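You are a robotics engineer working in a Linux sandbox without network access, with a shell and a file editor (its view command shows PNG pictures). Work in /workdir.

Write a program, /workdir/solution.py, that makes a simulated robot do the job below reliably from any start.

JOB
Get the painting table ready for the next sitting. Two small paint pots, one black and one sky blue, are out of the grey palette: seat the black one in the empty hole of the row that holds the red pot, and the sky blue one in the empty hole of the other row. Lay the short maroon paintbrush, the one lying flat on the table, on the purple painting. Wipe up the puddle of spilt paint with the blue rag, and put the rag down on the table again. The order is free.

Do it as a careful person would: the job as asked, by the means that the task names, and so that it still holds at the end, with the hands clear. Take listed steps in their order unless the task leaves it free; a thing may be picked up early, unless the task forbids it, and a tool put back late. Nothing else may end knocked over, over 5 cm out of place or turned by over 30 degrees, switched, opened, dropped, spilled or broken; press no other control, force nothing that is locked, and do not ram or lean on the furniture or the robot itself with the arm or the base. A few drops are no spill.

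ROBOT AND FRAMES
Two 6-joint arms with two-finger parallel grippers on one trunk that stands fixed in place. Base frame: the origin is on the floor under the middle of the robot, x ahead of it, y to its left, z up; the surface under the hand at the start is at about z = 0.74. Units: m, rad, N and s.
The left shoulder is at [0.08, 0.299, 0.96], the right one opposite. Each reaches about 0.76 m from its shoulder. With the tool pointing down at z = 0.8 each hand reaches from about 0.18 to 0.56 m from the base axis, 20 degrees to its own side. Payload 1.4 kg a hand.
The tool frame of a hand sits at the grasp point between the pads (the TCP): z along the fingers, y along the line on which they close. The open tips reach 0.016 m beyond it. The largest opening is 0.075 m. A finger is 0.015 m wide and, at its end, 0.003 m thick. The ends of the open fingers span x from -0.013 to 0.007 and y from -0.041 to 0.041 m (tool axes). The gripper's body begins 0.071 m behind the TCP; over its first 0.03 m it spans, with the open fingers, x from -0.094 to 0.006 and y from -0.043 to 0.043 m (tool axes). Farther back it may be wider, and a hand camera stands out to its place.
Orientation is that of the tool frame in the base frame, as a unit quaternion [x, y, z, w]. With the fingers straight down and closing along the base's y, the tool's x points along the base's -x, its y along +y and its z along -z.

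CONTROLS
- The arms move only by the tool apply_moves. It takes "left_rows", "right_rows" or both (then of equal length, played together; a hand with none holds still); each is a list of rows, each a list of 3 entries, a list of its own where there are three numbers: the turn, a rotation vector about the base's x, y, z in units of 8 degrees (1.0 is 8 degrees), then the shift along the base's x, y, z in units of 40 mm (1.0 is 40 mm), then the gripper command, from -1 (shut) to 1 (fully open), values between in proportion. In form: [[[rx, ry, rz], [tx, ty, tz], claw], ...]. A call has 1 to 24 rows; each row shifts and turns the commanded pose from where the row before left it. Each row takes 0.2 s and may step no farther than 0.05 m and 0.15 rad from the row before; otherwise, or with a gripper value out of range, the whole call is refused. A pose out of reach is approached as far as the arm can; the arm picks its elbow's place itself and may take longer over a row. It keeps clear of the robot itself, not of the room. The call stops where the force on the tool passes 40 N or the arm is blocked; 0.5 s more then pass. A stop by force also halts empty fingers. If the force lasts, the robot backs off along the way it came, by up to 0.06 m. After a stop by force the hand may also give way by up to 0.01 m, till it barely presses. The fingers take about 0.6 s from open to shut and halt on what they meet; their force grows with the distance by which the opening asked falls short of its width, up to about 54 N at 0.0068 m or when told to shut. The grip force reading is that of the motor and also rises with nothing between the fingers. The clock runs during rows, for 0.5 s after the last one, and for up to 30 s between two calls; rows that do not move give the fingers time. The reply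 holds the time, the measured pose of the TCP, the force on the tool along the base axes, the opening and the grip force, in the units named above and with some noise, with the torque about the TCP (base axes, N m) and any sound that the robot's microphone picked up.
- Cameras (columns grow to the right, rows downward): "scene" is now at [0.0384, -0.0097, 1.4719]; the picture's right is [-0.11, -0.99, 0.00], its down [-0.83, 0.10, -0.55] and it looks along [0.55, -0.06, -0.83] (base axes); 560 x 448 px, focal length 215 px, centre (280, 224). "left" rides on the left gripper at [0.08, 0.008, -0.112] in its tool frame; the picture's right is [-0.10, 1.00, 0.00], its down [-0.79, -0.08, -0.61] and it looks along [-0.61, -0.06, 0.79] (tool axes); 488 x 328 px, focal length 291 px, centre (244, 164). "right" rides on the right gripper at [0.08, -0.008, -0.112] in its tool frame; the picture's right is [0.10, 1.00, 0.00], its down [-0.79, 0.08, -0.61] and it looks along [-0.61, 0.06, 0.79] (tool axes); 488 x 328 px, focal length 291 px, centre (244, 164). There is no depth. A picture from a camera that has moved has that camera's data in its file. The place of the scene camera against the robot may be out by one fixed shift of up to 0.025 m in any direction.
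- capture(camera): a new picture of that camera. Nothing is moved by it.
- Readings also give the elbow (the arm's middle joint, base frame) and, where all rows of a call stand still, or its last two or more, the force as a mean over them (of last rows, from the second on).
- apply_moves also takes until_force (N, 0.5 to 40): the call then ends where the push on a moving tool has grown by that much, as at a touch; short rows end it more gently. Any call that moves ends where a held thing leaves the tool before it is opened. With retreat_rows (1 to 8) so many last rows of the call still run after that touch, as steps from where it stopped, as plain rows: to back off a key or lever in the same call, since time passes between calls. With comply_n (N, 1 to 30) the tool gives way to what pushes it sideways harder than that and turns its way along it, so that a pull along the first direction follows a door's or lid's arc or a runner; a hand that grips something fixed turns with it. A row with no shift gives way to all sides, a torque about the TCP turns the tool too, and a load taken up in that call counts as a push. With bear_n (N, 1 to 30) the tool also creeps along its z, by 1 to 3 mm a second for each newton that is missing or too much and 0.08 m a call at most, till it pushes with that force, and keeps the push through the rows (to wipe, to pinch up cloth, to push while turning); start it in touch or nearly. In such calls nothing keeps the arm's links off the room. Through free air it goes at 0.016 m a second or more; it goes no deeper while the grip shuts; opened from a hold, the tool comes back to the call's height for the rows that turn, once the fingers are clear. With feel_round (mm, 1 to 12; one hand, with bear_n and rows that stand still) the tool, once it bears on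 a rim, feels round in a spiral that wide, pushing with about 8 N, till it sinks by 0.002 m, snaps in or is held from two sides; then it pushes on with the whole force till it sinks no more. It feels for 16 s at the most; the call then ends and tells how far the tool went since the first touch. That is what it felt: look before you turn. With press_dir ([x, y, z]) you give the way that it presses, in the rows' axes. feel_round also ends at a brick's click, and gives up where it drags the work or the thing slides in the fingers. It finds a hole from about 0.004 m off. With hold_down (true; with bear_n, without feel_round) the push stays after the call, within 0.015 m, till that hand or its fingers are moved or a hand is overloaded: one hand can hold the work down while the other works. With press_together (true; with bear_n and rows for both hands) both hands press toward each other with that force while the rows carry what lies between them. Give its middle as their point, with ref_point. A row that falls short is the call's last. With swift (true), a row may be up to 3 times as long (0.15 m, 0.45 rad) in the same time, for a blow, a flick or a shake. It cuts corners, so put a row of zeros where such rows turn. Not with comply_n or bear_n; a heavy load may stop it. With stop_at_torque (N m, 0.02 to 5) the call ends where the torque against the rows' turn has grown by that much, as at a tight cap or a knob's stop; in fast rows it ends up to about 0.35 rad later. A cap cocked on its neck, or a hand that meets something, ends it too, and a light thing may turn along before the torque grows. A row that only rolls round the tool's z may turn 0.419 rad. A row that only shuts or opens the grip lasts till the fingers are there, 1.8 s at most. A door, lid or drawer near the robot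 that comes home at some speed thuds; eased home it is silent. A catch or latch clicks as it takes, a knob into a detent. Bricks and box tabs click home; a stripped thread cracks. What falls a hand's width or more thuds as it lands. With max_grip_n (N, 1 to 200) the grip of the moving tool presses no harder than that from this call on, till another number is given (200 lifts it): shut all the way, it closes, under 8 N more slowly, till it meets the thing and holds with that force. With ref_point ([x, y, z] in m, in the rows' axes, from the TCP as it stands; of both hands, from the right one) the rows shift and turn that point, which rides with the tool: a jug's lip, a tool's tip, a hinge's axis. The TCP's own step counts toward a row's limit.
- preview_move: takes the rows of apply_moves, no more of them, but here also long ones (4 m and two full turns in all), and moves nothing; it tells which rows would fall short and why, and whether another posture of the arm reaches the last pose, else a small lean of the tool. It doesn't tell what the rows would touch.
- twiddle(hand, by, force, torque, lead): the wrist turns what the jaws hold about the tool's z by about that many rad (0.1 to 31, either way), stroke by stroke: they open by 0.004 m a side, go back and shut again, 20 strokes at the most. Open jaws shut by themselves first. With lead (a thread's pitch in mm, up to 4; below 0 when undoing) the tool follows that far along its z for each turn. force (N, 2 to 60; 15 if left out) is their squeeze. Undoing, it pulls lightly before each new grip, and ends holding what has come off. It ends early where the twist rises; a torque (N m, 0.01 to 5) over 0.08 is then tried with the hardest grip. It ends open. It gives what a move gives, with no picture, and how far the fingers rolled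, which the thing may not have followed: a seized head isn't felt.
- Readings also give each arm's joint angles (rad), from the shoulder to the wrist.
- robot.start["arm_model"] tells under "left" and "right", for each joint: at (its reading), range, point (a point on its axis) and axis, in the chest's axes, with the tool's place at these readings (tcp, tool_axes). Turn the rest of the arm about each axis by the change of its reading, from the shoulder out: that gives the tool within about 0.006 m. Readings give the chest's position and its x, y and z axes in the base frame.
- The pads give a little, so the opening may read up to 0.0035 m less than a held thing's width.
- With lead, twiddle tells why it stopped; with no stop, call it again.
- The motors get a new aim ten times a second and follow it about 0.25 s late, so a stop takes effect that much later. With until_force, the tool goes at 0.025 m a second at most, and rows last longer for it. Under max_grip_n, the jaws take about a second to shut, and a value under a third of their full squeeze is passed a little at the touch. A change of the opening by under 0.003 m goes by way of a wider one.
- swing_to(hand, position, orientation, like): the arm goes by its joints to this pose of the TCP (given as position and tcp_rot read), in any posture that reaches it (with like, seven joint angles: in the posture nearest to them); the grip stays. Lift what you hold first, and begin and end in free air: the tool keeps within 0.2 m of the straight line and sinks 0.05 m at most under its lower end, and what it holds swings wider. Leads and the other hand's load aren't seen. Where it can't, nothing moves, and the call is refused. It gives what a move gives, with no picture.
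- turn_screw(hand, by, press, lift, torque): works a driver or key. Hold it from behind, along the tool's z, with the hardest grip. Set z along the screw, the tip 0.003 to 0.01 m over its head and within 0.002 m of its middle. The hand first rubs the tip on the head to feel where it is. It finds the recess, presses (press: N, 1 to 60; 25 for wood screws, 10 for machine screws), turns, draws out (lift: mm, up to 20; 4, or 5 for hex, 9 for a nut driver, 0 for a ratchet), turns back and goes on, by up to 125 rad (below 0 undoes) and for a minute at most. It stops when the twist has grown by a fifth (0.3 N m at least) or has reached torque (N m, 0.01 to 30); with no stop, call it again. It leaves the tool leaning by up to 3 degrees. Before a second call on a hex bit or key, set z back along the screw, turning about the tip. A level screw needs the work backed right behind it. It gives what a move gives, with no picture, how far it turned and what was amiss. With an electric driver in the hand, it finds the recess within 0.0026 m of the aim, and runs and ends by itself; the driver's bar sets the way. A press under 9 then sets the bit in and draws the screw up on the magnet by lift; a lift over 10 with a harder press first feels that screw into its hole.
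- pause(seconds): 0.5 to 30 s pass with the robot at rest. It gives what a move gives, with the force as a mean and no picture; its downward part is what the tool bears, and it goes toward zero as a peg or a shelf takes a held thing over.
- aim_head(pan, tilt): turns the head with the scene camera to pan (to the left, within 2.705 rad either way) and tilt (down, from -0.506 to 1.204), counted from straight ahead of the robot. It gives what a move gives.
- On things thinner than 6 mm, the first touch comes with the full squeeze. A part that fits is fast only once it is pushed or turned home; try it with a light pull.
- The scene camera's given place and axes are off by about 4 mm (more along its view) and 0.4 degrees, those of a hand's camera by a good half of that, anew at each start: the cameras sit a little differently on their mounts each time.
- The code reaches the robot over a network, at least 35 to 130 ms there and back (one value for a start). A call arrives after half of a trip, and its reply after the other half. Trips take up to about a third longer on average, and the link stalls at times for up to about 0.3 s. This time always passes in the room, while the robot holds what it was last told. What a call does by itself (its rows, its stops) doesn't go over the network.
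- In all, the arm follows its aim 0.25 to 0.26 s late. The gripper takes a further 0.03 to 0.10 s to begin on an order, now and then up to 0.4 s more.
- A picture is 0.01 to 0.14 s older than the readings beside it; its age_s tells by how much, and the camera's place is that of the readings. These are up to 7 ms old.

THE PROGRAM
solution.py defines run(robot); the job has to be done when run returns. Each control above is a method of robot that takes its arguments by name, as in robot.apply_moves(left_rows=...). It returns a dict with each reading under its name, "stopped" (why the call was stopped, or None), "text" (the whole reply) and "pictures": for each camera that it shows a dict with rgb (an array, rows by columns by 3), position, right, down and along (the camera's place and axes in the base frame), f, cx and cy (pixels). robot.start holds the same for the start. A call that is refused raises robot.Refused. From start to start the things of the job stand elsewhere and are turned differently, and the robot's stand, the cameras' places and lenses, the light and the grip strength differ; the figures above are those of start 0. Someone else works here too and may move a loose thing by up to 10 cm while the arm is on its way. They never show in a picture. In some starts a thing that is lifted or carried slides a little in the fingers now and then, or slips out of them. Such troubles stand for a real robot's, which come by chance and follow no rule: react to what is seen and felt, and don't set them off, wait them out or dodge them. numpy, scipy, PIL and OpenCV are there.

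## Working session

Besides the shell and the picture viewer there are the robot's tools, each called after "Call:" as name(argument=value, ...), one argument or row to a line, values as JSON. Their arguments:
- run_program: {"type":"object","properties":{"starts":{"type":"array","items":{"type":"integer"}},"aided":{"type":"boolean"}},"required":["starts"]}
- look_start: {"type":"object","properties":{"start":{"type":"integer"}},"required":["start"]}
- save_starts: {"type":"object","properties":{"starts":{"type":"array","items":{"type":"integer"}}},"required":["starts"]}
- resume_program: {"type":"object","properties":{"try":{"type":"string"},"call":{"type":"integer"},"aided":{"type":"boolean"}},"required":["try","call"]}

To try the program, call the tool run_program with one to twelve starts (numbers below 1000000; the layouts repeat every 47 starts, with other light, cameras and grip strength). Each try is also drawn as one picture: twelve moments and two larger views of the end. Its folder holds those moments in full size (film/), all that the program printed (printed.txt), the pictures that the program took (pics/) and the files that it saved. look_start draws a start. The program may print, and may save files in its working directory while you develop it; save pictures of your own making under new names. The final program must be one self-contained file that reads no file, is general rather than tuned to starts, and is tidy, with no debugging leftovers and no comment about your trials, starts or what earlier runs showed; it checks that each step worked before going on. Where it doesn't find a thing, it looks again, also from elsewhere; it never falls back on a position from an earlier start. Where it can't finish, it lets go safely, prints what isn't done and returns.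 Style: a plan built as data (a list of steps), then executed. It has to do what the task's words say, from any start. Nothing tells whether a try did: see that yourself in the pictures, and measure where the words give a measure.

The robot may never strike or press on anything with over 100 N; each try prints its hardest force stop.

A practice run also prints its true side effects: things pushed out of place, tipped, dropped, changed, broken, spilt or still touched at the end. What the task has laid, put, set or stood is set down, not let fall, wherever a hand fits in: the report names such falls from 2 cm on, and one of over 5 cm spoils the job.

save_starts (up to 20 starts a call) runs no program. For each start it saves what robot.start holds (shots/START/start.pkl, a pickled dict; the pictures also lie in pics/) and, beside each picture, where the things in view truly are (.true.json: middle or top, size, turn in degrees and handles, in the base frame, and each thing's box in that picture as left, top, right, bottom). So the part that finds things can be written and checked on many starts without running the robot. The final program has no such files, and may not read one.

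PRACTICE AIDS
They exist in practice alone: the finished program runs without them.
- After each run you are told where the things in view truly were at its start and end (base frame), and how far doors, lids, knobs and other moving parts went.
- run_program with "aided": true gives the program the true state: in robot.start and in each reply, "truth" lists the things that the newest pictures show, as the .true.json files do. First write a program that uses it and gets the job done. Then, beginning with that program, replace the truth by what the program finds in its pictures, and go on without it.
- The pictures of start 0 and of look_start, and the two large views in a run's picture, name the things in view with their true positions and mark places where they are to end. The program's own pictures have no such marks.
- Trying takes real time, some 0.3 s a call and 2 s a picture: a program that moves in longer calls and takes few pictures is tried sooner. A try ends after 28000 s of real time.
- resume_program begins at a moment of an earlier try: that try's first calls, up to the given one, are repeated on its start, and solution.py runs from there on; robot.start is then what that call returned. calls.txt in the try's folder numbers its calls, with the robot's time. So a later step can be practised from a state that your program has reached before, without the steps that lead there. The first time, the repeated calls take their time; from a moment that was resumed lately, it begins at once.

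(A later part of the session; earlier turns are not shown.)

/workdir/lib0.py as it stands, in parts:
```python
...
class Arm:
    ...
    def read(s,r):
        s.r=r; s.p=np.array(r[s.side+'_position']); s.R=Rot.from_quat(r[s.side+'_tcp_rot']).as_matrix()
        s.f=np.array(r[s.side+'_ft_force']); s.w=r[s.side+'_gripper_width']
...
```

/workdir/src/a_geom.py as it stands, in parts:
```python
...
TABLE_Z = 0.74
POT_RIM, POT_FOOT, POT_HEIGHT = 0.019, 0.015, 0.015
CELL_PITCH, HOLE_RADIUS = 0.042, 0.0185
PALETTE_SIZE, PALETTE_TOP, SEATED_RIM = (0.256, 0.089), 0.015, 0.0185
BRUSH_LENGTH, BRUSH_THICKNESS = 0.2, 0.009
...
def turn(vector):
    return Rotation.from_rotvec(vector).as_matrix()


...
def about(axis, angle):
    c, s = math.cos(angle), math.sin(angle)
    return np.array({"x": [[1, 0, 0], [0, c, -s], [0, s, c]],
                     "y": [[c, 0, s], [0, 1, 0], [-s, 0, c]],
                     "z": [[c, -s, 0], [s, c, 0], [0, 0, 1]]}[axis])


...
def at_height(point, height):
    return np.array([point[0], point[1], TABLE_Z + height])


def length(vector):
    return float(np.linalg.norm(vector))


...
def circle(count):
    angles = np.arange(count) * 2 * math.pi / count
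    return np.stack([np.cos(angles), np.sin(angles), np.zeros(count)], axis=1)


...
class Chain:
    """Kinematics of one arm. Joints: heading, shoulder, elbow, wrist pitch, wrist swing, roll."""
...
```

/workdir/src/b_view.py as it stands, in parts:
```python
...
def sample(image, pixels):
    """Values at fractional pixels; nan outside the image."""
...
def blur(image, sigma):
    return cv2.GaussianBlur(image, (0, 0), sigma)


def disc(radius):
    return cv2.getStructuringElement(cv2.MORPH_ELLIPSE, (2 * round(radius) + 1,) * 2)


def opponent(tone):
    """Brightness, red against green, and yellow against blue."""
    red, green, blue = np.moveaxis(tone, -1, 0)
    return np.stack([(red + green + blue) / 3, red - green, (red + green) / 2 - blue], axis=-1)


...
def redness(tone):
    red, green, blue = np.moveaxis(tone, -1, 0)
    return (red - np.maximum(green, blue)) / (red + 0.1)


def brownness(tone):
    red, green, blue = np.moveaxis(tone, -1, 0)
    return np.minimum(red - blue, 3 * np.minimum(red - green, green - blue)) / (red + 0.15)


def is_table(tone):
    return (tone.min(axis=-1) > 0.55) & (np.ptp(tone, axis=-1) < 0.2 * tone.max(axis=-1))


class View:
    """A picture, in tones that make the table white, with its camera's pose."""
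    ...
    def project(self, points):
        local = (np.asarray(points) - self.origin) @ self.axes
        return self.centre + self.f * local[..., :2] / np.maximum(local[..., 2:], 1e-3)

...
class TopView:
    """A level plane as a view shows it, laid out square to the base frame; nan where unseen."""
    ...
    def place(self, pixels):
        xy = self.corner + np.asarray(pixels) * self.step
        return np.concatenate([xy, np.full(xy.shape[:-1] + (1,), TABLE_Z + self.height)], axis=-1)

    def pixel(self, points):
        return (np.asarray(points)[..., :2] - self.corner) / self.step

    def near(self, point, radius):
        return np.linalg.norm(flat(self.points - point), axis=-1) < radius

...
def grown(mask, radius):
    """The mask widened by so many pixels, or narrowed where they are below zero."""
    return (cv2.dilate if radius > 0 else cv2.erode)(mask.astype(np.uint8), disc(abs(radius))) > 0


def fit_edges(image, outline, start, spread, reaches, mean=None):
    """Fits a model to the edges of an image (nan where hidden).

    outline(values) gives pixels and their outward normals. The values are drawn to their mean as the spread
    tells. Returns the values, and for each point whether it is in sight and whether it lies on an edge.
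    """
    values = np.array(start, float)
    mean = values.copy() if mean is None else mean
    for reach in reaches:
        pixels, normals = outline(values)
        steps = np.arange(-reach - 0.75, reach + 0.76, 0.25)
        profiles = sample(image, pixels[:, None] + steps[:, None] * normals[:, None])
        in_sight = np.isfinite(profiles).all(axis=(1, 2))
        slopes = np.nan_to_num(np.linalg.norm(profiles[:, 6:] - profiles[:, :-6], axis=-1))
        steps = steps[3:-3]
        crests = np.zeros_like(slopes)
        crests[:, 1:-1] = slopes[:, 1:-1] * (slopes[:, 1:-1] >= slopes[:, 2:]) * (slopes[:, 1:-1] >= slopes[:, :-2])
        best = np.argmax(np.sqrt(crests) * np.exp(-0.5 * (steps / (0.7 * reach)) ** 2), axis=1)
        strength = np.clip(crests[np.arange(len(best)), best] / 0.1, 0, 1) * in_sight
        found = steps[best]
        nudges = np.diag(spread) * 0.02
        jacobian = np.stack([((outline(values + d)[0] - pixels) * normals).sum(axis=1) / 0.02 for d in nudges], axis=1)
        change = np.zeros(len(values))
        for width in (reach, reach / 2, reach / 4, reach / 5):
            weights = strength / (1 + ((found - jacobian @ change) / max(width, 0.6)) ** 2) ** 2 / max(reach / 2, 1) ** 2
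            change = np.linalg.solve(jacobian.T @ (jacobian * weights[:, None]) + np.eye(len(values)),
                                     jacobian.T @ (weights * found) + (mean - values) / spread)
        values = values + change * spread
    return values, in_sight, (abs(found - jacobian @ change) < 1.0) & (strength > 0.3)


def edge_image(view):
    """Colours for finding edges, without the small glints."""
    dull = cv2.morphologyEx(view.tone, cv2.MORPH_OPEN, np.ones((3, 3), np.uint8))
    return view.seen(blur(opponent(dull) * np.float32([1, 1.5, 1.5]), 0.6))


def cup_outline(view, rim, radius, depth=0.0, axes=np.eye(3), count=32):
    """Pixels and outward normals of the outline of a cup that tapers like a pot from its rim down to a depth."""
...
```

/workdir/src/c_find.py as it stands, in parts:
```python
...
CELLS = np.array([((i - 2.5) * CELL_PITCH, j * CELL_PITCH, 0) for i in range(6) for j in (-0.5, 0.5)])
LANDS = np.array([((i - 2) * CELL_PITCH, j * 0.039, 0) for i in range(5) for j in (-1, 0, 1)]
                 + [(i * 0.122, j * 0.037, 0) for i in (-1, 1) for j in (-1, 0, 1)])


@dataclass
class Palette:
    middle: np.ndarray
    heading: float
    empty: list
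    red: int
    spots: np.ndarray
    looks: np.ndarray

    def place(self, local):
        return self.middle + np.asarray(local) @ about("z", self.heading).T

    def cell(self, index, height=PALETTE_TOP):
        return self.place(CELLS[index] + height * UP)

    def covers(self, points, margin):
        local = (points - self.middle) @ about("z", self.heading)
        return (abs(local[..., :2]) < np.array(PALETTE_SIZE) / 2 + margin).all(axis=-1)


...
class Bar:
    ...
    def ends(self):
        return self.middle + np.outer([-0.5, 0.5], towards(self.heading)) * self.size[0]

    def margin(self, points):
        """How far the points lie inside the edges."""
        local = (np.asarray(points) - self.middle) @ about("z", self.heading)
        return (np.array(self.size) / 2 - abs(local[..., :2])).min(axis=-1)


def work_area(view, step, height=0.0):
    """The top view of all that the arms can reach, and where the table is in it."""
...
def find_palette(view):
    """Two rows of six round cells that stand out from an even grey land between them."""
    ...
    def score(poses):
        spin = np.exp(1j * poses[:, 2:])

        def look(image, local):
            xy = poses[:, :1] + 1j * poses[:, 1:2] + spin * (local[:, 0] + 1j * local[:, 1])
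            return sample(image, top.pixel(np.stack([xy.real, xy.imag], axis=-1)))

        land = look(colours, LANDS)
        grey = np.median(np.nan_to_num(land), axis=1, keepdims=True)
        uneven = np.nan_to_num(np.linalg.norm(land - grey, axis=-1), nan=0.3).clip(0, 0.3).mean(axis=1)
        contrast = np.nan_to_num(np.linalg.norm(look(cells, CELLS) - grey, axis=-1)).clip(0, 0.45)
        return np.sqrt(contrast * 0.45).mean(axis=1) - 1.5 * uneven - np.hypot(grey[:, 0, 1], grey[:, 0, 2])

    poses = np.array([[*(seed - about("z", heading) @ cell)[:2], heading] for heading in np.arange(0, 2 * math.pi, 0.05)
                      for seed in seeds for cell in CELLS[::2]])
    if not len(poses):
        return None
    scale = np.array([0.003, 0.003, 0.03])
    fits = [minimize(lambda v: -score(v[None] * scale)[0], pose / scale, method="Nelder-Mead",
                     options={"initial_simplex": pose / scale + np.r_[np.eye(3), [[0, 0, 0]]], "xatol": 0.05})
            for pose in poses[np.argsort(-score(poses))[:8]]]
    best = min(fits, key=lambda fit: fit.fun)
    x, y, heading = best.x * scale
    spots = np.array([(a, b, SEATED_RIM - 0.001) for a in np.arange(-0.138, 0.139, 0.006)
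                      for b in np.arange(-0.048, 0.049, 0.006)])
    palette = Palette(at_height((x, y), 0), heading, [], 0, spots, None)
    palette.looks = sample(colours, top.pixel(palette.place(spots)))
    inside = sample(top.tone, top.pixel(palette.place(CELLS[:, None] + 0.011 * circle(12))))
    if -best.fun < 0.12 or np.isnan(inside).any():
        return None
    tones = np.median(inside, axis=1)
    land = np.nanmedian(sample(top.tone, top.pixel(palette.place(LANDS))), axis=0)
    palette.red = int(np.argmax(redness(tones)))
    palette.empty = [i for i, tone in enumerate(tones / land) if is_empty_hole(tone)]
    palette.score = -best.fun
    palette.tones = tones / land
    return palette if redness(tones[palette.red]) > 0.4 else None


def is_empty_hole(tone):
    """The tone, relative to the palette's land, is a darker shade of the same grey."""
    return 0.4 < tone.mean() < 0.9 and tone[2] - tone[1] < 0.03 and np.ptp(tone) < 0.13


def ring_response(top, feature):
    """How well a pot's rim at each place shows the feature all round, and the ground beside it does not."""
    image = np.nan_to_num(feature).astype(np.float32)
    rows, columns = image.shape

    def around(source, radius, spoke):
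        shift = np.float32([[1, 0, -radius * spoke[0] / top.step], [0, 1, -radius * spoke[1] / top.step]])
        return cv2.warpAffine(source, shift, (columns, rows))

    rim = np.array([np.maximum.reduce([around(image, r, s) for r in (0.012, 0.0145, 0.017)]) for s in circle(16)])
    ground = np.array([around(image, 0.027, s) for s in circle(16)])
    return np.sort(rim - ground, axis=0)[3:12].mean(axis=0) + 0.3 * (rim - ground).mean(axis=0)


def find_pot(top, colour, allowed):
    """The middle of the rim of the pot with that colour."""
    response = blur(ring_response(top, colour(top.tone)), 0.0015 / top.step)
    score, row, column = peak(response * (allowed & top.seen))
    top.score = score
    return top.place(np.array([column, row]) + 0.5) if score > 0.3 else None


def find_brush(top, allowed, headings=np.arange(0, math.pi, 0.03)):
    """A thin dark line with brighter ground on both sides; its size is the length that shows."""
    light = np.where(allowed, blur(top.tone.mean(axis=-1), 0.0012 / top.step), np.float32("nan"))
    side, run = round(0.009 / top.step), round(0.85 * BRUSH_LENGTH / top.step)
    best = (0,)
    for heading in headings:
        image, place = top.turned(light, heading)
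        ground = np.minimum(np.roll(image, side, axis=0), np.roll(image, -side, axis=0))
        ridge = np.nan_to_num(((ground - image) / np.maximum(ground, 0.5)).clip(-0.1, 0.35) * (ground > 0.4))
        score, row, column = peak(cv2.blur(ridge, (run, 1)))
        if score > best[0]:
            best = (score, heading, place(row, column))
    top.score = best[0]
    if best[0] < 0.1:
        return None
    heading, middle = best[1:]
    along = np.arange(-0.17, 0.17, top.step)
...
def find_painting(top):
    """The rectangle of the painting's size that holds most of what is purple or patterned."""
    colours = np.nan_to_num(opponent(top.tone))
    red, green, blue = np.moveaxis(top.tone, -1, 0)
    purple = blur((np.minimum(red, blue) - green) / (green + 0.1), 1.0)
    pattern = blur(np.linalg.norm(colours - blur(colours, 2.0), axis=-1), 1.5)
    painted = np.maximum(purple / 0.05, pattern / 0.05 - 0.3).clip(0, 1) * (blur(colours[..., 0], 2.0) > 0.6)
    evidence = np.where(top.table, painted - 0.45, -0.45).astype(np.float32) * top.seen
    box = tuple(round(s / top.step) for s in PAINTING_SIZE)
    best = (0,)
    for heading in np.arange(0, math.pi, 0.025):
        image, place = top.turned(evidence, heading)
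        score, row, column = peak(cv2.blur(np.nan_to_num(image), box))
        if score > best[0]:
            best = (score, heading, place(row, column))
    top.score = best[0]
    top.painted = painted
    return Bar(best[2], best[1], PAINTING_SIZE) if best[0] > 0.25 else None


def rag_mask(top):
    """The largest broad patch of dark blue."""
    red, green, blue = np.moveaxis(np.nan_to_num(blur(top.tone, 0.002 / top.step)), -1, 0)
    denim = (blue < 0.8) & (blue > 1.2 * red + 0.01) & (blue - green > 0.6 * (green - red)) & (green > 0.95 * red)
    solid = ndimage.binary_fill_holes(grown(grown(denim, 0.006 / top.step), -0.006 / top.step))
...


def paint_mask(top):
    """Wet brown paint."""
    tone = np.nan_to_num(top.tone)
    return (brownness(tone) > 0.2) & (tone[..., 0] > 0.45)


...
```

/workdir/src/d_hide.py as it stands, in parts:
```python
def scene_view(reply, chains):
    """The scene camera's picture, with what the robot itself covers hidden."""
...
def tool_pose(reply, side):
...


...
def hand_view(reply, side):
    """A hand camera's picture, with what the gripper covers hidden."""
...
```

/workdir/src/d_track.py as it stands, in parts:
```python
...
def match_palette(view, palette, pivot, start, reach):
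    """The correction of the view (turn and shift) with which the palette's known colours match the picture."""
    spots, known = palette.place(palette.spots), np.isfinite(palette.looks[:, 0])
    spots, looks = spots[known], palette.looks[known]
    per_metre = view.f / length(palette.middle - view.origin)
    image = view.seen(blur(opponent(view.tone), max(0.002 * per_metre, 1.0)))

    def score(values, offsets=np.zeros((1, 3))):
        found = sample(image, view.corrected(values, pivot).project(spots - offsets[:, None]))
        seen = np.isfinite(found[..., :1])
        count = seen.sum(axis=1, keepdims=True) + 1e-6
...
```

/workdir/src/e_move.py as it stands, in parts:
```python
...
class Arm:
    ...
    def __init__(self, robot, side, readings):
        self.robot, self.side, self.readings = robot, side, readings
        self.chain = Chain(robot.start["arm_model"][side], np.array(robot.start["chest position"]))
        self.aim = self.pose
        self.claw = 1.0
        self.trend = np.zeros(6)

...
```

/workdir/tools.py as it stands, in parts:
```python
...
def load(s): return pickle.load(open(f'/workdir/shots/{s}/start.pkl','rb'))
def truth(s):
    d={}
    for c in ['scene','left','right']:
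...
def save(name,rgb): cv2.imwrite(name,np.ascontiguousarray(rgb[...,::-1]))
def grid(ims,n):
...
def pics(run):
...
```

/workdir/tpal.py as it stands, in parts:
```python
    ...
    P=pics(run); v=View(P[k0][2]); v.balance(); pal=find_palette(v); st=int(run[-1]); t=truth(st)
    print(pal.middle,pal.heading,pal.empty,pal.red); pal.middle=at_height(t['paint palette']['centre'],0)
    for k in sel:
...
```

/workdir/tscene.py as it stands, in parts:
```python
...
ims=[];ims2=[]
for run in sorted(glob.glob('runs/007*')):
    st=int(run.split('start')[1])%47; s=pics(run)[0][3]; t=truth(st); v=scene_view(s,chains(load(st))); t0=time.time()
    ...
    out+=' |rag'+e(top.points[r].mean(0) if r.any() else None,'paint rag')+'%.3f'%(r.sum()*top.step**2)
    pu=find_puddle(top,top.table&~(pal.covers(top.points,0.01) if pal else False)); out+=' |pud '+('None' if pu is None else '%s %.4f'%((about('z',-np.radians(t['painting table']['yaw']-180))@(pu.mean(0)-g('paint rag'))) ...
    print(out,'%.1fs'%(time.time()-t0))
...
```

```bash
cd /workdir && cat >> src/d_track.py <<'E'


def fit_pot(view, rim, axes, spread):
    """The middle of a pot's rim and its axes, from a guess that is good to so many metres and radians; or None."""
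    values, in_sight, on_edge = fit_edges(
        edge_image(view), lambda v: cup_outline(view, rim + v[:3], POT_RIM, POT_HEIGHT, turn([*v[3:], 0]) @ axes, 96),
        np.zeros(5), np.repeat(spread, (3, 2)), (14, 10, 7, 5, 3, 2, 2))
    view.info = (in_sight.sum(), on_edge.sum())
    if on_edge.sum() < max(25, 0.5 * in_sight.sum()):
        return None
    return rim + values[:3], turn([*values[3:], 0]) @ axes


def locate_pot(view, colour, near, reach):
    """The middle of the rim of a pot that stands within reach of a place, or None."""
    top = TopView(view, near, reach + 0.035, 0.0015, near[2] - TABLE_Z)
    guess = find_pot(top, colour, top.near(near, reach))
    view.score = top.score
    return None if guess is None else fit_pot(view, guess, np.eye(3), (0.012, 0.05))
E
cat > tpot.py <<'E'
for f in 'a_geom b_view c_find d_hide d_track'.split(): exec(open(f'src/{f}.py').read())
from tools import *
import time,sys,warnings; warnings.simplefilter('ignore'); np.set_printoptions(suppress=True,linewidth=200)
ims=[]
for run,col,name,sel in (('runs/004_start0',blueness,'sky blue',range(5,9)),('runs/005_start4',blackness,'black',range(1,3))):
    P=pics(run); st=int(run[-1]); t=truth(st); g=at_height(t[name+' paint pot']['centre'],POT_HEIGHT)
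    for k in sel:
        tag,c,p,r=P[k]
        if st==0:
            cam=View(p); s0=load(0); v0=View(s0['pictures']['left']); p0,R0=tool_pose(s0,'left')
            R=cam.axes@v0.axes.T@R0; r['left_tcp_rot']=Rotation.from_matrix(R).as_quat(); r['left_position']=cam.origin-R@R0.T@(v0.origin-p0)
        v=hand_view(r,c); t0=time.time(); v.info=None
        val=locate_pot(v,col,g,.12)
        print(k,tag,None if val is None else (((val[0]-g)*1e3).round(1),np.degrees(val[1][:2,2]).round(1)),v.score,v.info,'%.1f'%(time.time()-t0))
        x,y=v.project(g); M=np.float32([[-4,0,4*x+240],[0,-4,4*y+200]])
        im=cv2.warpAffine(p['rgb'],M,(480,400),flags=cv2.INTER_CUBIC)
        if val is not None:
            for x in cup_outline(v,val[0],POT_RIM,POT_HEIGHT,val[1],64)[0]: cv2.circle(im,tuple((M@[*(x-.5),1]).round().astype(int).tolist()),1,(0,255,0),-1)
        ims.append(im)
save('tmp/a.png',grid(ims,3))
E
python tpot.py
```

```text
5 p12 (array([-2.6,  1.6, -7.8]), array([ 0.3, -0.6])) 1.2526391744613647 (np.int64(96), np.int64(96)) 0.2
6 p6 (array([-1.5, -0.4, -7.9]), array([ 0.2, -1.2])) 1.2657965421676636 (np.int64(96), np.int64(78)) 0.1
7 pt8 (array([ 3. , -1.1, -7.9]), array([ 0.9, -1. ])) 1.2869985103607178 (np.int64(60), np.int64(60)) 0.1
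8 pt4 (array([ 2.4, -1.9, -7.2]), array([-0.4, -0.7])) 1.259717583656311 (np.int64(96), np.int64(79)) 0.1
1 look (array([ 4.7, -7.9, 12. ]), array([ 0.5, -1.3])) 1.0741266012191772 (np.int64(59), np.int64(41)) 0.1
2 look (array([11.9, 12. , -4.4]), array([0.8, 2.1])) 1.1626052856445312 (np.int64(96), np.int64(86)) 0.1
```

View /workdir/tmp/a.png

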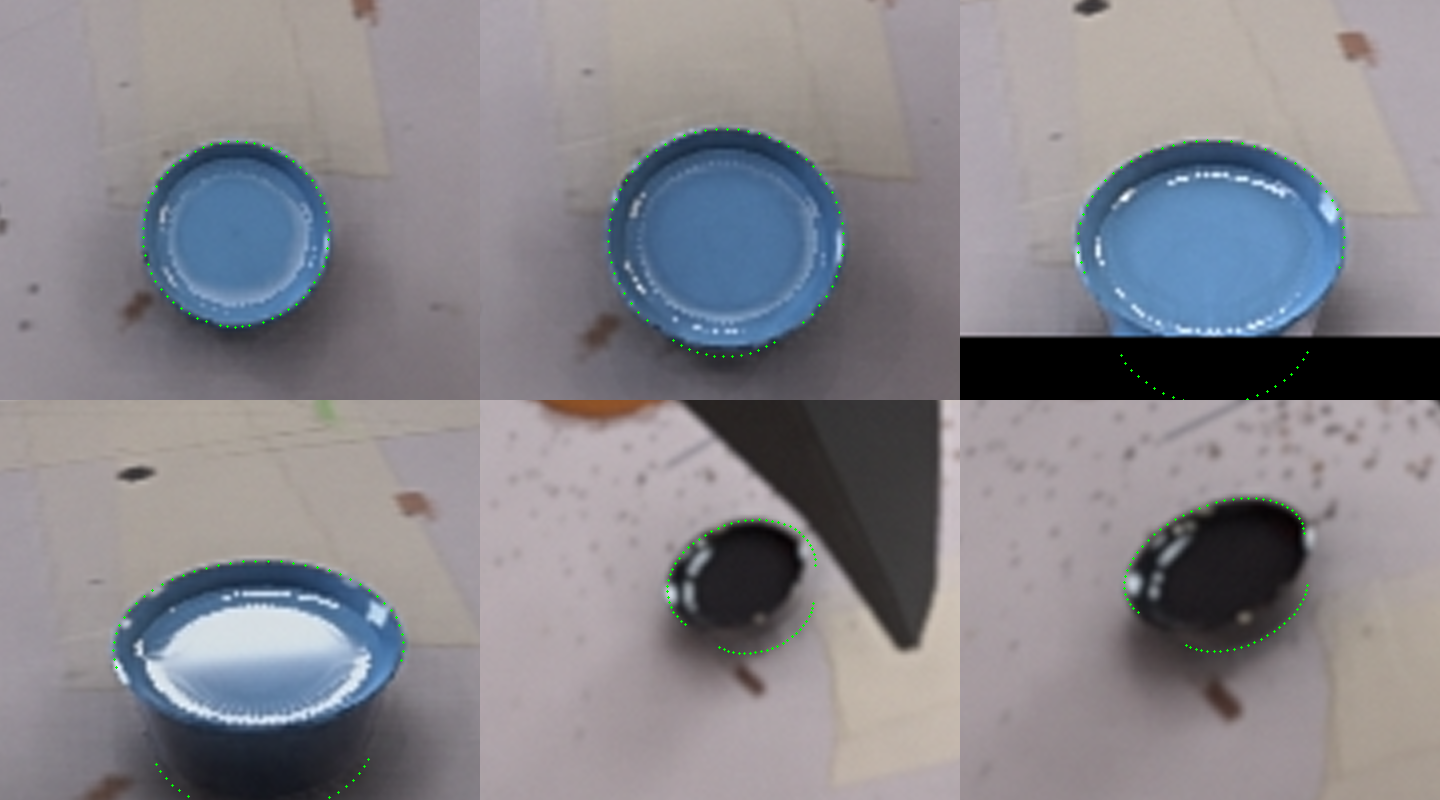

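```bash
cd /workdir && sed -i 's/POT_RIM, POT_HEIGHT, turn(\[\*v\[3:\], 0\]) @ axes, 96)/POT_RIM, 0, turn([*v[3:], 0]) @ axes, 96)/' src/d_track.py && python tpot.py; cat > t.py <<'E'
for f in 'a_geom b_view c_find d_hide'.split(): exec(open(f'src/{f}.py').read())
from tools import *
import warnings; warnings.simplefilter('ignore')
def chains(s): return {k:Chain(s['arm_model'][k],np.array(s['chest position'])) for k in ('left','right')}
ims=[]
for run in sorted(glob.glob('runs/007*')):
    st=int(run.split('start')[1])%47; s=pics(run)[0][3]; t=truth(st); v=scene_view(s,chains(load(st)))
    T=about('z',np.radians(t['painting table']['yaw']-180)); c=np.array(t['paint palette']['centre'])+T@[-.27,.07,0]
    top=TopView(v,c,.16,.002); tone=blur(top.tone,1); r,g,b=np.moveaxis(tone,-1,0)
    warm=np.minimum((r-g)/r,(g-b)/r)
    a=(np.nan_to_num(top.tone)*190).clip(0,255).astype(np.uint8); w=np.repeat((np.nan_to_num(warm)*1500).clip(0,255).astype(np.uint8)[...,None],3,2); w[warm>.04,2]=0;w[warm>.06,1]=0
    ims.append(np.hstack([a,w]))
save('tmp/a.png',grid(ims,4))
E
python t.py
```

```text
5 p12 (array([-3.1,  1.6, -6.3]), array([ 2.1, -1.1])) 1.2526391744613647 (np.int64(96), np.int64(96)) 0.1
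6 p6 (array([-1.8, -0.3, -6.9]), array([ 1.7, -1. ])) 1.2657965421676636 (np.int64(96), np.int64(94)) 0.1
7 pt8 (array([ 2.3, -1. , -7.3]), array([ 1.1, -0.4])) 1.2869985103607178 (np.int64(79), np.int64(79)) 0.1
8 pt4 (array([ 3.7, -2.2, -7.5]), array([ 1.2, -1.4])) 1.259717583656311 (np.int64(96), np.int64(85)) 0.1
1 look (array([ 2.6, -4.7, -0.8]), array([-0.4,  0.3])) 1.0741266012191772 (np.int64(64), np.int64(44)) 0.1
2 look (array([10.6,  8.8, -2.7]), array([-1. , -0.9])) 1.1626052856445312 (np.int64(96), np.int64(82)) 0.1Traceback (most recent call last):
  File "/workdir/t.py", line 8, in <module>
    T=about('z',np.radians(t['painting table']['yaw']-180)); c=np.array(t['paint palette']['centre'])+T@[-.27,.07,0]
                                                                        ~^^^^^^^^^^^^^^^^^
KeyError: 'paint palette'
```

View /workdir/tmp/a.png

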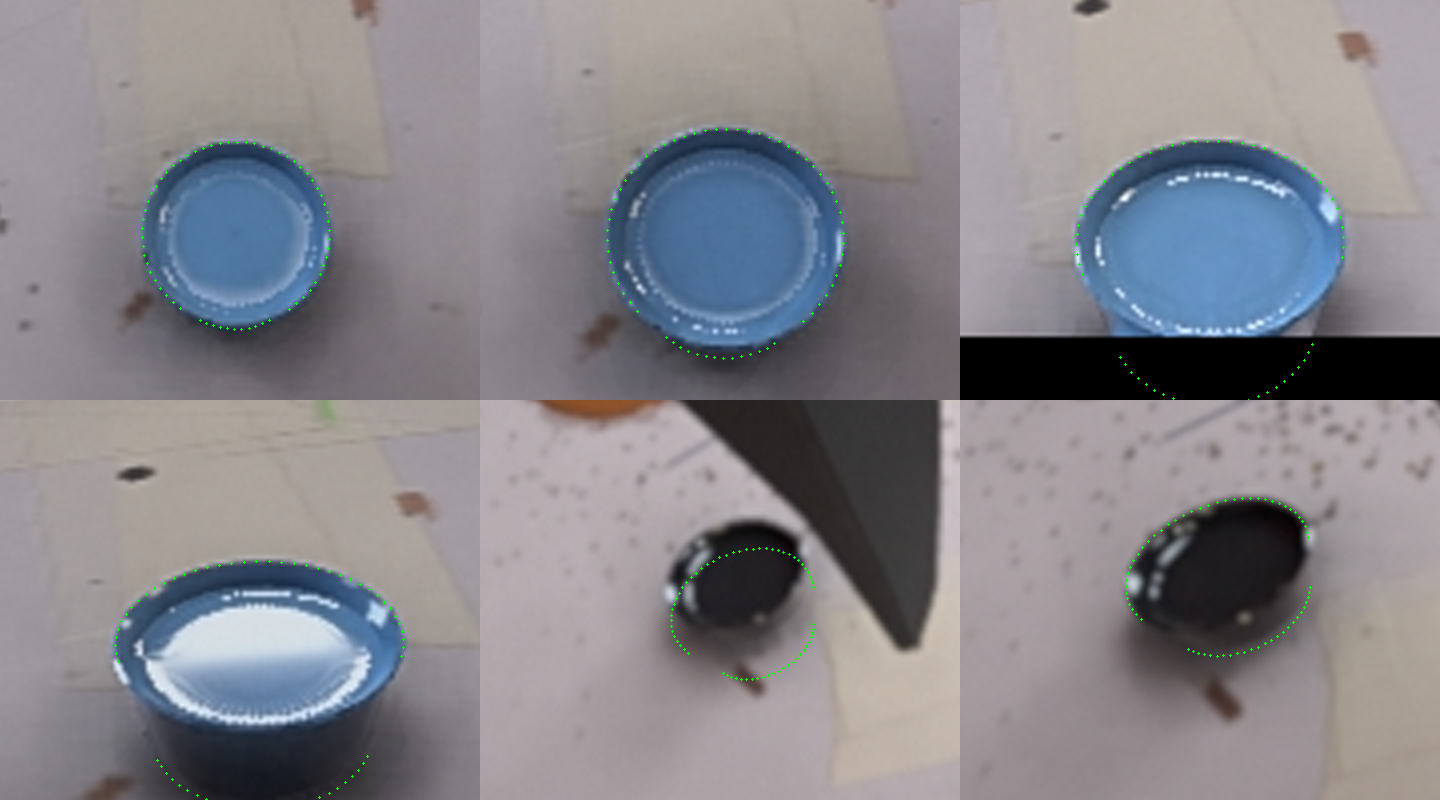

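```bash
cd /workdir && python - <<'E'
p='/workdir/src/b_view.py'; s=open(p).read()
s=s.replace('''        in_sight = np.isfinite(profiles).all(axis=(1, 2))
        slopes = np.nan_to_num(np.linalg.norm(profiles[:, 6:] - profiles[:, :-6], axis=-1))
''','''        falls = np.nan_to_num(profiles[:, :-6] - profiles[:, 6:])
        slopes = falls.clip(0) if image.ndim == 2 else np.linalg.norm(falls, axis=-1)
        in_sight = np.isfinite(profiles[:, abs(steps) < 1 + reach / 3]).reshape(len(pixels), -1).all(axis=1)
''')
s=s.replace('''    """Fits a model to the edges of an image (nan where hidden).
''','''    """Fits a model to the edges of an image (nan where hidden; with one channel, higher inside than outside).
''')
s=s.replace("def fit_edges(image, outline, start, spread, reaches, mean=None):","def fit_edges(image, outline, start, spread, reaches):")
s=s.replace("    mean = values.copy() if mean is None else mean\n","").replace("(mean - values) / spread","(start - values) / spread").replace("are drawn to their mean as","are drawn to their start as")
open(p,'w').write(s)
p='/workdir/src/d_track.py'; s=open(p).read()
i=s.index('def fit_pot')
s=s[:i]+'''def fit_pot(view, paint, rim, axes, spread):
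    """The middle of a pot's rim and its axes, from a guess that is good to so many metres and radians; or None."""
    radius = view.f * POT_RIM / length(rim - view.origin)
    values, in_sight, on_edge = fit_edges(
        edge_image(view) @ paint.contrast, lambda v: cup_outline(view, rim + v[:3], POT_RIM, 0, turn([*v[3:], 0]) @ axes, 96),
        np.zeros(5), np.repeat(spread, (3, 2)), np.geomspace(max(0.4 * radius, 4), 2, 7))
    view.info = (in_sight.sum(), on_edge.sum())
    if on_edge.sum() < max(25, 0.5 * in_sight.sum()):
        return None
    return rim + values[:3], turn([*values[3:], 0]) @ axes


def locate_pot(view, paint, near, reach):
    """The middle of the rim and the axes of a pot that stands within reach of a place, or None."""
    top = TopView(view, near, reach + 0.035, 0.0015, near[2] - TABLE_Z)
    guess = find_pot(top, paint, top.near(near, reach))
    view.score = top.score
    return None if guess is None else fit_pot(view, paint, guess, np.eye(3), (0.012, 0.05))
'''
open(p,'w').write(s)
p='/workdir/src/c_find.py'; s=open(p).read()
s=s.replace('''@dataclass
class Palette:''','''@dataclass(frozen=True, eq=False)
class Paint:
    """The colour of a pot: how much a tone is like it, and the opponent colours that set it off."""
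    likeness: object
    contrast: np.ndarray


BLACK = Paint(blackness, np.float32([-1, 0, 0]))
SKY_BLUE = Paint(blueness, np.float32([0, -0.4, -0.6]))


@dataclass
class Palette:''')
s=s.replace("def find_pot(top, colour, allowed):","def find_pot(top, paint, allowed):").replace("ring_response(top, colour(top.tone))","ring_response(top, paint.likeness(top.tone))")
open(p,'w').write(s)
E
sed -i "s/,blueness,/,SKY_BLUE,/;s/,blackness,/,BLACK,/;s/POT_RIM,POT_HEIGHT,val/POT_RIM,0,val/" tpot.py; python tpot.py; cp tmp/a.png tmp/b.png; python tpal.py | cut -c1-90; sed -i "s/c=np.array(t\['paint palette'\]\['centre'\])+T@\[-.27,.07,0\]/c=np.array(t['painting table']['top'])+T@[-.2,.09,0]/" t.py; python t.py
```

```text
5 p12 (array([-3.2,  1.6, -5.9]), array([ 1.6, -1.5])) 1.2526391744613647 (np.int64(96), np.int64(96)) 0.1
6 p6 (array([-1.9, -0.3, -6.6]), array([ 1.3, -1.3])) 1.2657965421676636 (np.int64(96), np.int64(94)) 0.1
7 pt8 (array([ 1.6, -0.9, -6.7]), array([ 1.2, -0.5])) 1.2869985103607178 (np.int64(81), np.int64(77)) 0.1
8 pt4 (array([ 2.9, -1.9, -7.3]), array([ 0.3, -0.4])) 1.259717583656311 (np.int64(96), np.int64(90)) 0.1
1 look (array([ 2.6, -3.8, -1.8]), array([-0.5,  0.7])) 1.0741266012191772 (np.int64(67), np.int64(45)) 0.1
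2 look (array([10.6,  8.7, -2.6]), array([-1.2, -0.8])) 1.1626052856445312 (np.int64(96), np.int64(79)) 0.1
[0.63250537 0.32138434 0.74      ] 6.232997828210768 [0, 1] 5
9 h10 (array([-1.2, -1.3, -2.2]), array([-0.2,  5. ,  6.5])) (np.float64(0.831555874751163
10 h5 (array([-1.6, -0.9, -2.1]), array([-0.4,  7.2,  5.9])) (np.float64(0.863357093014194
11 h5b (array([-1.3, -1. , -2.2]), array([-0.7,  6. ,  5.9])) (np.float64(0.85644151997725
12 h5t (array([-0.9, -0.9, -2.9]), array([-2.7,  5.3,  6.2])) (np.float64(0.82769234893803
13 h10t (array([-1.1, -1. , -2.9]), array([-2.2,  5.9,  5.9])) (np.float64(0.8630184788372
[ 0.69569111 -0.13472789  0.74      ] 5.4665078341416145 [0, 1] 5
2 look (array([-1.2,  0.8,  1.8]), array([-4.2, -2.8,  3.9])) (np.float64(0.90677634497876
3 look (array([-2. ,  1.2,  1.8]), array([-4.3, -3.2,  1.1])) (np.float64(0.93919869480884
4 look (array([-2.1,  0.9,  1.5]), array([-3.2, -4.3, -2.2])) (np.float64(0.93695283586004
5 look (array([0.2, 0.1, 2.6]), array([ -9.5, -11.7,   0.6])) (np.float64(0.94176847457933
6 look (array([-2.4,  1. ,  1.4]), array([-3.6, -3.3, -4.1])) (np.float64(0.91492277585059
7 look (array([-2.6,  0.8,  1.1]), array([-2.6, -3.3, -3.7])) (np.float64(0.85439759060078
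8 rnd (array([-2.7,  1.1,  1.1]), array([-3. , -4.2, -6.3])) (np.float64(0.831883817485977
9 rnd (array([-3. ,  0.9,  0.6]), array([-2.1, -6.3, -5.9])) (np.float64(0.874685474434815
10 rnd (array([-2.4,  1. ,  1.2]), array([-2.8, -3.6, -5.5])) (np.float64(0.86951884464234
11 rnd (array([-2.6,  0.9,  1.1]), array([-2.3, -4.9, -3.8])) (np.float64(0.87161149280500
```

View /workdir/tmp/a.png

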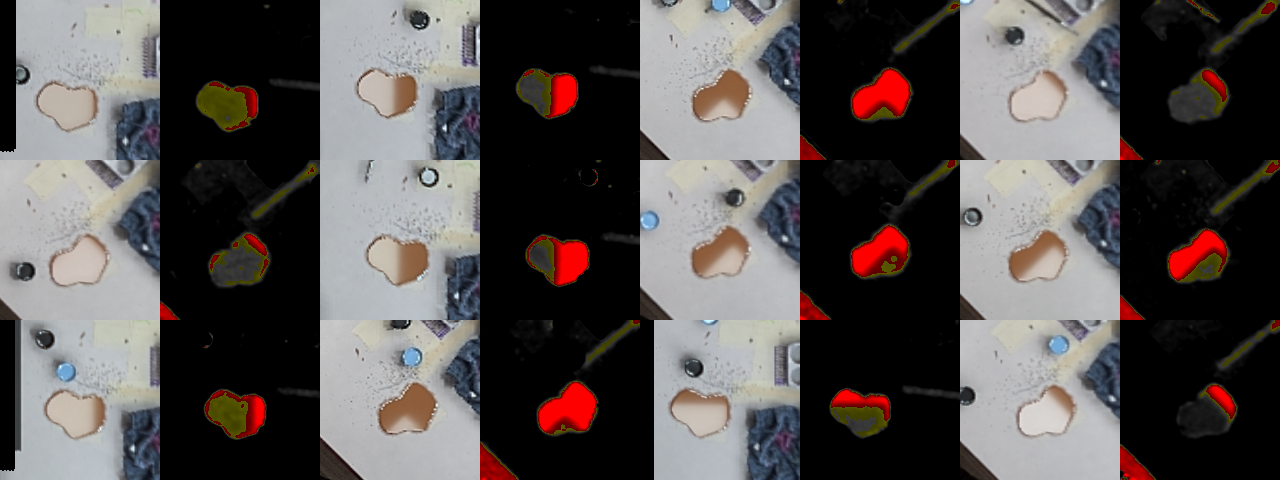

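```bash
cd /workdir && python - <<'E'
p='/workdir/src/c_find.py'; s=open(p).read()
# palette
s=s.replace('''                 + [(i * 0.122, j * 0.037, 0) for i in (-1, 1) for j in (-1, 0, 1)])
''','''                 + [(i * 0.122, j * 0.037, 0) for i in (-1, 1) for j in (-1, 0, 1)])
BEYOND = np.array([(i * 3.5 * CELL_PITCH, j * CELL_PITCH, 0) for i in (-1, 1) for j in (-0.5, 0.5)])
''')
s=s.replace('''        return np.sqrt(contrast * 0.45).mean(axis=1) - 1.5 * uneven - np.hypot(grey[:, 0, 1], grey[:, 0, 2])
''','''        left_out = np.nan_to_num(np.linalg.norm(look(cells, BEYOND)[..., 1:], axis=-1)).clip(0, 0.3).mean(axis=1)
        tint = np.linalg.norm(grey[:, 0, 1:], axis=1)
        return np.sqrt(contrast * 0.45).mean(axis=1) - 1.5 * uneven - tint - 0.5 * left_out
''')
i=s.index("    x, y, heading = best.x * scale"); j=s.index("def ring_response")
s=s[:i]+'''    x, y, heading = best.x * scale
    for half_turn in (0, math.pi):
        palette = Palette(at_height((x, y), 0), heading + half_turn)
        tones = np.median(sample(top.tone, top.pixel(palette.place(CELLS[:, None] + 0.011 * circle(12)))), axis=1)
        if -best.fun > 0.1 and redness(tones).max() > 0.4 and np.argmax(redness(tones)) % 2 == RED_ROW:
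            palette.tones = tones / np.nanmedian(sample(top.tone, top.pixel(palette.place(LANDS))), axis=0)
            palette.looks = sample(colours, top.pixel(palette.place(SPOTS)))
            palette.score = -best.fun
            return palette
    return None


def hole_in_row(palette, row):
    """The cell of a row that is most like a darker shade of the palette's own grey, and how unlike that it is."""
    shades = opponent(palette.tones[row::2])
    unlike = np.linalg.norm((shades - [0.68, 0.01, 0.02]) * [0.5, 1, 1.5], axis=1)
    palette.unlike = unlike
    return 2 * int(np.argmin(unlike)) + row, unlike.min()


'''+s[j:]
s=s.replace('''    empty: list
    red: int
    spots: np.ndarray
    looks: np.ndarray
''','''    tones: np.ndarray = None
    looks: np.ndarray = None
    empty: tuple = ()
''').replace('''class Palette:
''','''class Palette:
    """Its pose, the tones of its cells against its own grey, its colours at the spots, and its empty cells."""
''')
s=s.replace('''BEYOND =''','''SPOTS = np.array([(a, b, SEATED_RIM - 0.001) for a in np.arange(-0.138, 0.139, 0.006)
                  for b in np.arange(-0.048, 0.049, 0.006)])
RED_ROW, OTHER_ROW = 1, 0
BEYOND =''')
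s=s.replace("best[0] > 0.25 else None","best[0] > 0.12 else None")
s=s.replace("round(0.85 * BRUSH_LENGTH / top.step)","round(0.6 * BRUSH_LENGTH / top.step)").replace("clip(-0.1, 0.35) * (ground > 0.4))","clip(-0.1, 0.45) * (ground > 0.4))")
i=s.index("def paint_mask")
s=s[:i]+'''def warmth(top):
    """How much browner than the table nearby each place is."""
    red, green, blue = np.moveaxis(blur(top.tone, 0.002 / top.step), -1, 0)
    tints = np.stack([red - green, green - blue], axis=-1) / (red[..., None] + 0.05)
    bare = (np.nan_to_num(abs(tints).max(axis=-1), nan=1) < 0.04).astype(np.float32)[..., None]
    usual = blur(np.nan_to_num(tints) * bare, 0.08 / top.step) / (blur(bare, 0.08 / top.step)[..., None] + 1e-3)
    return np.nan_to_num((tints - usual).min(axis=-1) * (red > 0.4))


def find_puddle(top, allowed):
    """The places within the largest outline of brown paint; where it mirrors a lamp, little else shows its colour."""
    warm, tone = warmth(top), np.nan_to_num(top.tone)
    grooves = cv2.morphologyEx(tone[..., 2], cv2.MORPH_BLACKHAT, disc(0.006 / top.step))
    wet = ((warm > 0.015) | ((grooves > 0.08) & (warm > 0.003))) & allowed
    wet = ndimage.binary_fill_holes(grown(grown(wet, 0.004 / top.step), -0.004 / top.step))
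    labels, count = ndimage.label(grown(grown(wet, -0.013 / top.step), 0.013 / top.step))
    patches = [patch for patch in (labels == i + 1 for i in range(count))
               if np.percentile(warm[grown(patch, 2)], 97) > 0.04 and np.percentile(tone[patch, 0], 10) > 0.45
               and is_table(tone[grown(patch, 8) & ~grown(patch, 3)]).mean() > 0.5]
    best = max(patches, key=np.sum, default=None)
    return None if best is None else top.points[best]
'''
open(p,'w').write(s)
p='/workdir/src/d_track.py'; s=open(p).read()
s=s.replace("palette.place(palette.spots)","palette.place(SPOTS)")
open(p,'w').write(s)
p='/workdir/src/b_view.py'; s=open(p).read()
i=s.index("def brownness"); j=s.index("def is_table"); s=s[:i]+s[j:]
open(p,'w').write(s)
E
cat > tscene.py <<'E'
for f in 'a_geom b_view c_find d_hide'.split(): exec(open(f'src/{f}.py').read())
from tools import *
import time,sys,warnings; warnings.simplefilter('ignore')
def chains(s): return {k:Chain(s['arm_model'][k],np.array(s['chest position'])) for k in ('left','right')}
ims=[];ims2=[]
for run in sorted(glob.glob('runs/007*')):
    st=int(run.split('start')[1])%47; s=pics(run)[0][3]; t=truth(st); v=scene_view(s,chains(load(st))); t0=time.time()
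    g=lambda k:np.array(t[k].get('centre',t[k].get('top'))) if k in t else np.full(3,np.nan)
    pal=find_palette(v); out=f'{st:2d} '
    e=lambda p,k:'   None   ' if p is None else '%3.0f %3.0f '%tuple((p-g(k))[:2]*1000)
    out+='pal '+e(pal and pal.middle,'paint palette')+(f'{pal.score:.2f}' if pal else '')
    for row in (0,1): out+=' %d'%hole_in_row(pal,row)[0]+'(%.2f %.2f)'%tuple(np.sort(pal.unlike)[:2])
    top=work_area(v,.003,0.004); pa=find_painting(top); out+=' |pnt'+e(pa and pa.middle,'painted canvas panel')+'%.2f'%top.score
    def free(top): return top.table&~pal.covers(top.points,0.0)&(pa.margin(top.points)<-.006)
    top=work_area(v,.002,POT_HEIGHT); r=rag_mask(top); ok=free(top)&~r
    for n,c in (('black',BLACK),('sky blue',SKY_BLUE)):
        p=find_pot(top,c,ok); out+=' |'+n[:3]+e(p,n+' paint pot')+'%.2f'%top.score
        find_pot(top,c,ok&~top.near(p,.04)); out+='/%.2f'%top.score
    top=work_area(v,.0025,0.004); r=rag_mask(top); b=find_brush(top,free(top)&~grown(r,4)); out+=' |br'+e(b and b.middle,'short maroon paintbrush')+'%.2f'%top.score+(' %.2f'%b.size[0] if b else '')
    if b: find_brush(top,free(top)&~grown(r,4)&(b.margin(top.points)<-.02)); out+='/%.2f'%top.score
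    pu=find_puddle(top,free(top)); out+=' |pud '+('None' if pu is None else '%.4f'%(len(pu)*top.step**2))
    print(out,'%.1fs'%(time.time()-t0))
    im=(np.nan_to_num(top.tone)*180).clip(0,255).astype(np.uint8); im[~top.table]//=2; im[r,1]+=60
    if pu is not None: 
        px=top.pixel(pu).astype(int); im[px[:,1],px[:,0],2]=255
    if b: cv2.line(im,*[tuple(x) for x in top.pixel(b.ends()).astype(int).tolist()],(0,255,0),1)
    if pa: cv2.polylines(im,[top.pixel(pa.middle+np.array([[1,1,0],[1,-1,0],[-1,-1,0],[-1,1,0]])*[.349/2,.283/2,0]@about('z',pa.heading).T).astype(np.int32)],True,(255,0,0))
    ims.append(im.transpose(1,0,2)[::-1,::-1])
save('tmp/a.png',grid(ims,3))
E
python tscene.py
```

```text
 1 pal  -6  12 0.24 0(0.02 0.18) 1(0.05 0.18) |pnt -7  14 0.23 |bla -2  14 1.02/0.85 |sky -7  12 0.74/0.50 |br 15  25 0.45 0.15/0.20 |pud 0.0102 5.3s
10 pal  -9 -13 0.23 0(0.05 0.21) 1(0.03 0.19) |pnt-13 -10 0.35 |bla -8 -10 1.23/0.79 |sky -7 -10 0.94/0.55 |br -6  -9 0.45 0.20/0.25 |pud 0.0101 5.1s
11 pal -11  -2 0.26 0(0.04 0.21) 1(0.04 0.18) |pnt-15   4 0.35 |bla -9  -0 1.03/0.73 |sky-10  -1 1.28/0.49 |br -8   1 0.45 0.20/0.23 |pud 0.0102 5.9s
12 pal nan nan 0.28 0(0.04 0.19) 1(0.04 0.18) |pnt-16   7 0.35 |bla-16   0 1.09/0.70 |sky-15  -0 0.92/0.49 |br-33 -14 0.45 0.16/0.15 |pud 0.0100 6.0s
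18 pal -11   4 0.26 0(0.07 0.20) 1(0.04 0.16) |pnt-17  10 0.33 |bla-10   8 1.10/0.78 |sky-14   8 1.27/0.50 |br 22 -46 0.26 0.07/0.19 |pud 0.0102 5.9s
19 pal  22   3 0.22 0(0.02 0.15) 1(0.04 0.15) |pnt  9  -4 0.32 |bla 16  -0 1.06/0.80 |sky 13  -2 0.80/0.45 |br 15  -1 0.45 0.20/0.24 |pud 0.0104 6.5s
 3 pal -17  -7 0.25 0(0.04 0.22) 1(0.03 0.18) |pnt-13  -2 0.36 |bla-15 -10 1.05/0.70 |sky -7  -9 1.25/0.43 |br 21 -10 0.44 0.12/0.22 |pud 0.0103 6.8s
32 pal -16   2 0.26 0(0.02 0.20) 1(0.02 0.16) |pnt-14  -0 0.33 |bla-12  -5 0.93/0.71 |sky-14  -1 1.00/0.45 |br  5  -2 0.45 0.17/0.24 |pud 0.0101 5.8s
44 pal   8 -11 0.24 0(0.03 0.21) 1(0.05 0.16) |pnt  6  -3 0.27 |bla 13  -7 1.14/0.83 |sky 11  -8 1.10/0.44 |br 39  18 0.45 0.13/0.19 |pud 0.0099 6.3s
45 pal  -2 -13 0.25 0(0.06 0.23) 1(0.04 0.19) |pnt -3  -6 0.41 |bla  2 -13 1.21/0.78 |sky  1 -17 1.28/0.48 |br 52  -2 0.39 0.10/0.29 |pud 0.0102 5.4s
 7 pal -26 -11 0.22 0(0.02 0.22) 1(0.02 0.19) |pnt-25  -3 0.27 |bla-16  -9 1.02/0.77 |sky-19 -11 1.07/0.52 |br  7  32 0.41 0.10/0.20 |pud 0.0097 6.6s
 9 pal   0 -10 0.26 0(0.03 0.21) 1(0.05 0.18) |pnt -5  -6 0.31 |bla  5 -13 1.11/0.74 |sky -1 -10 1.29/0.57 |br 14  -2 0.45 0.17/0.18 |pud 0.0097 8.4s
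```

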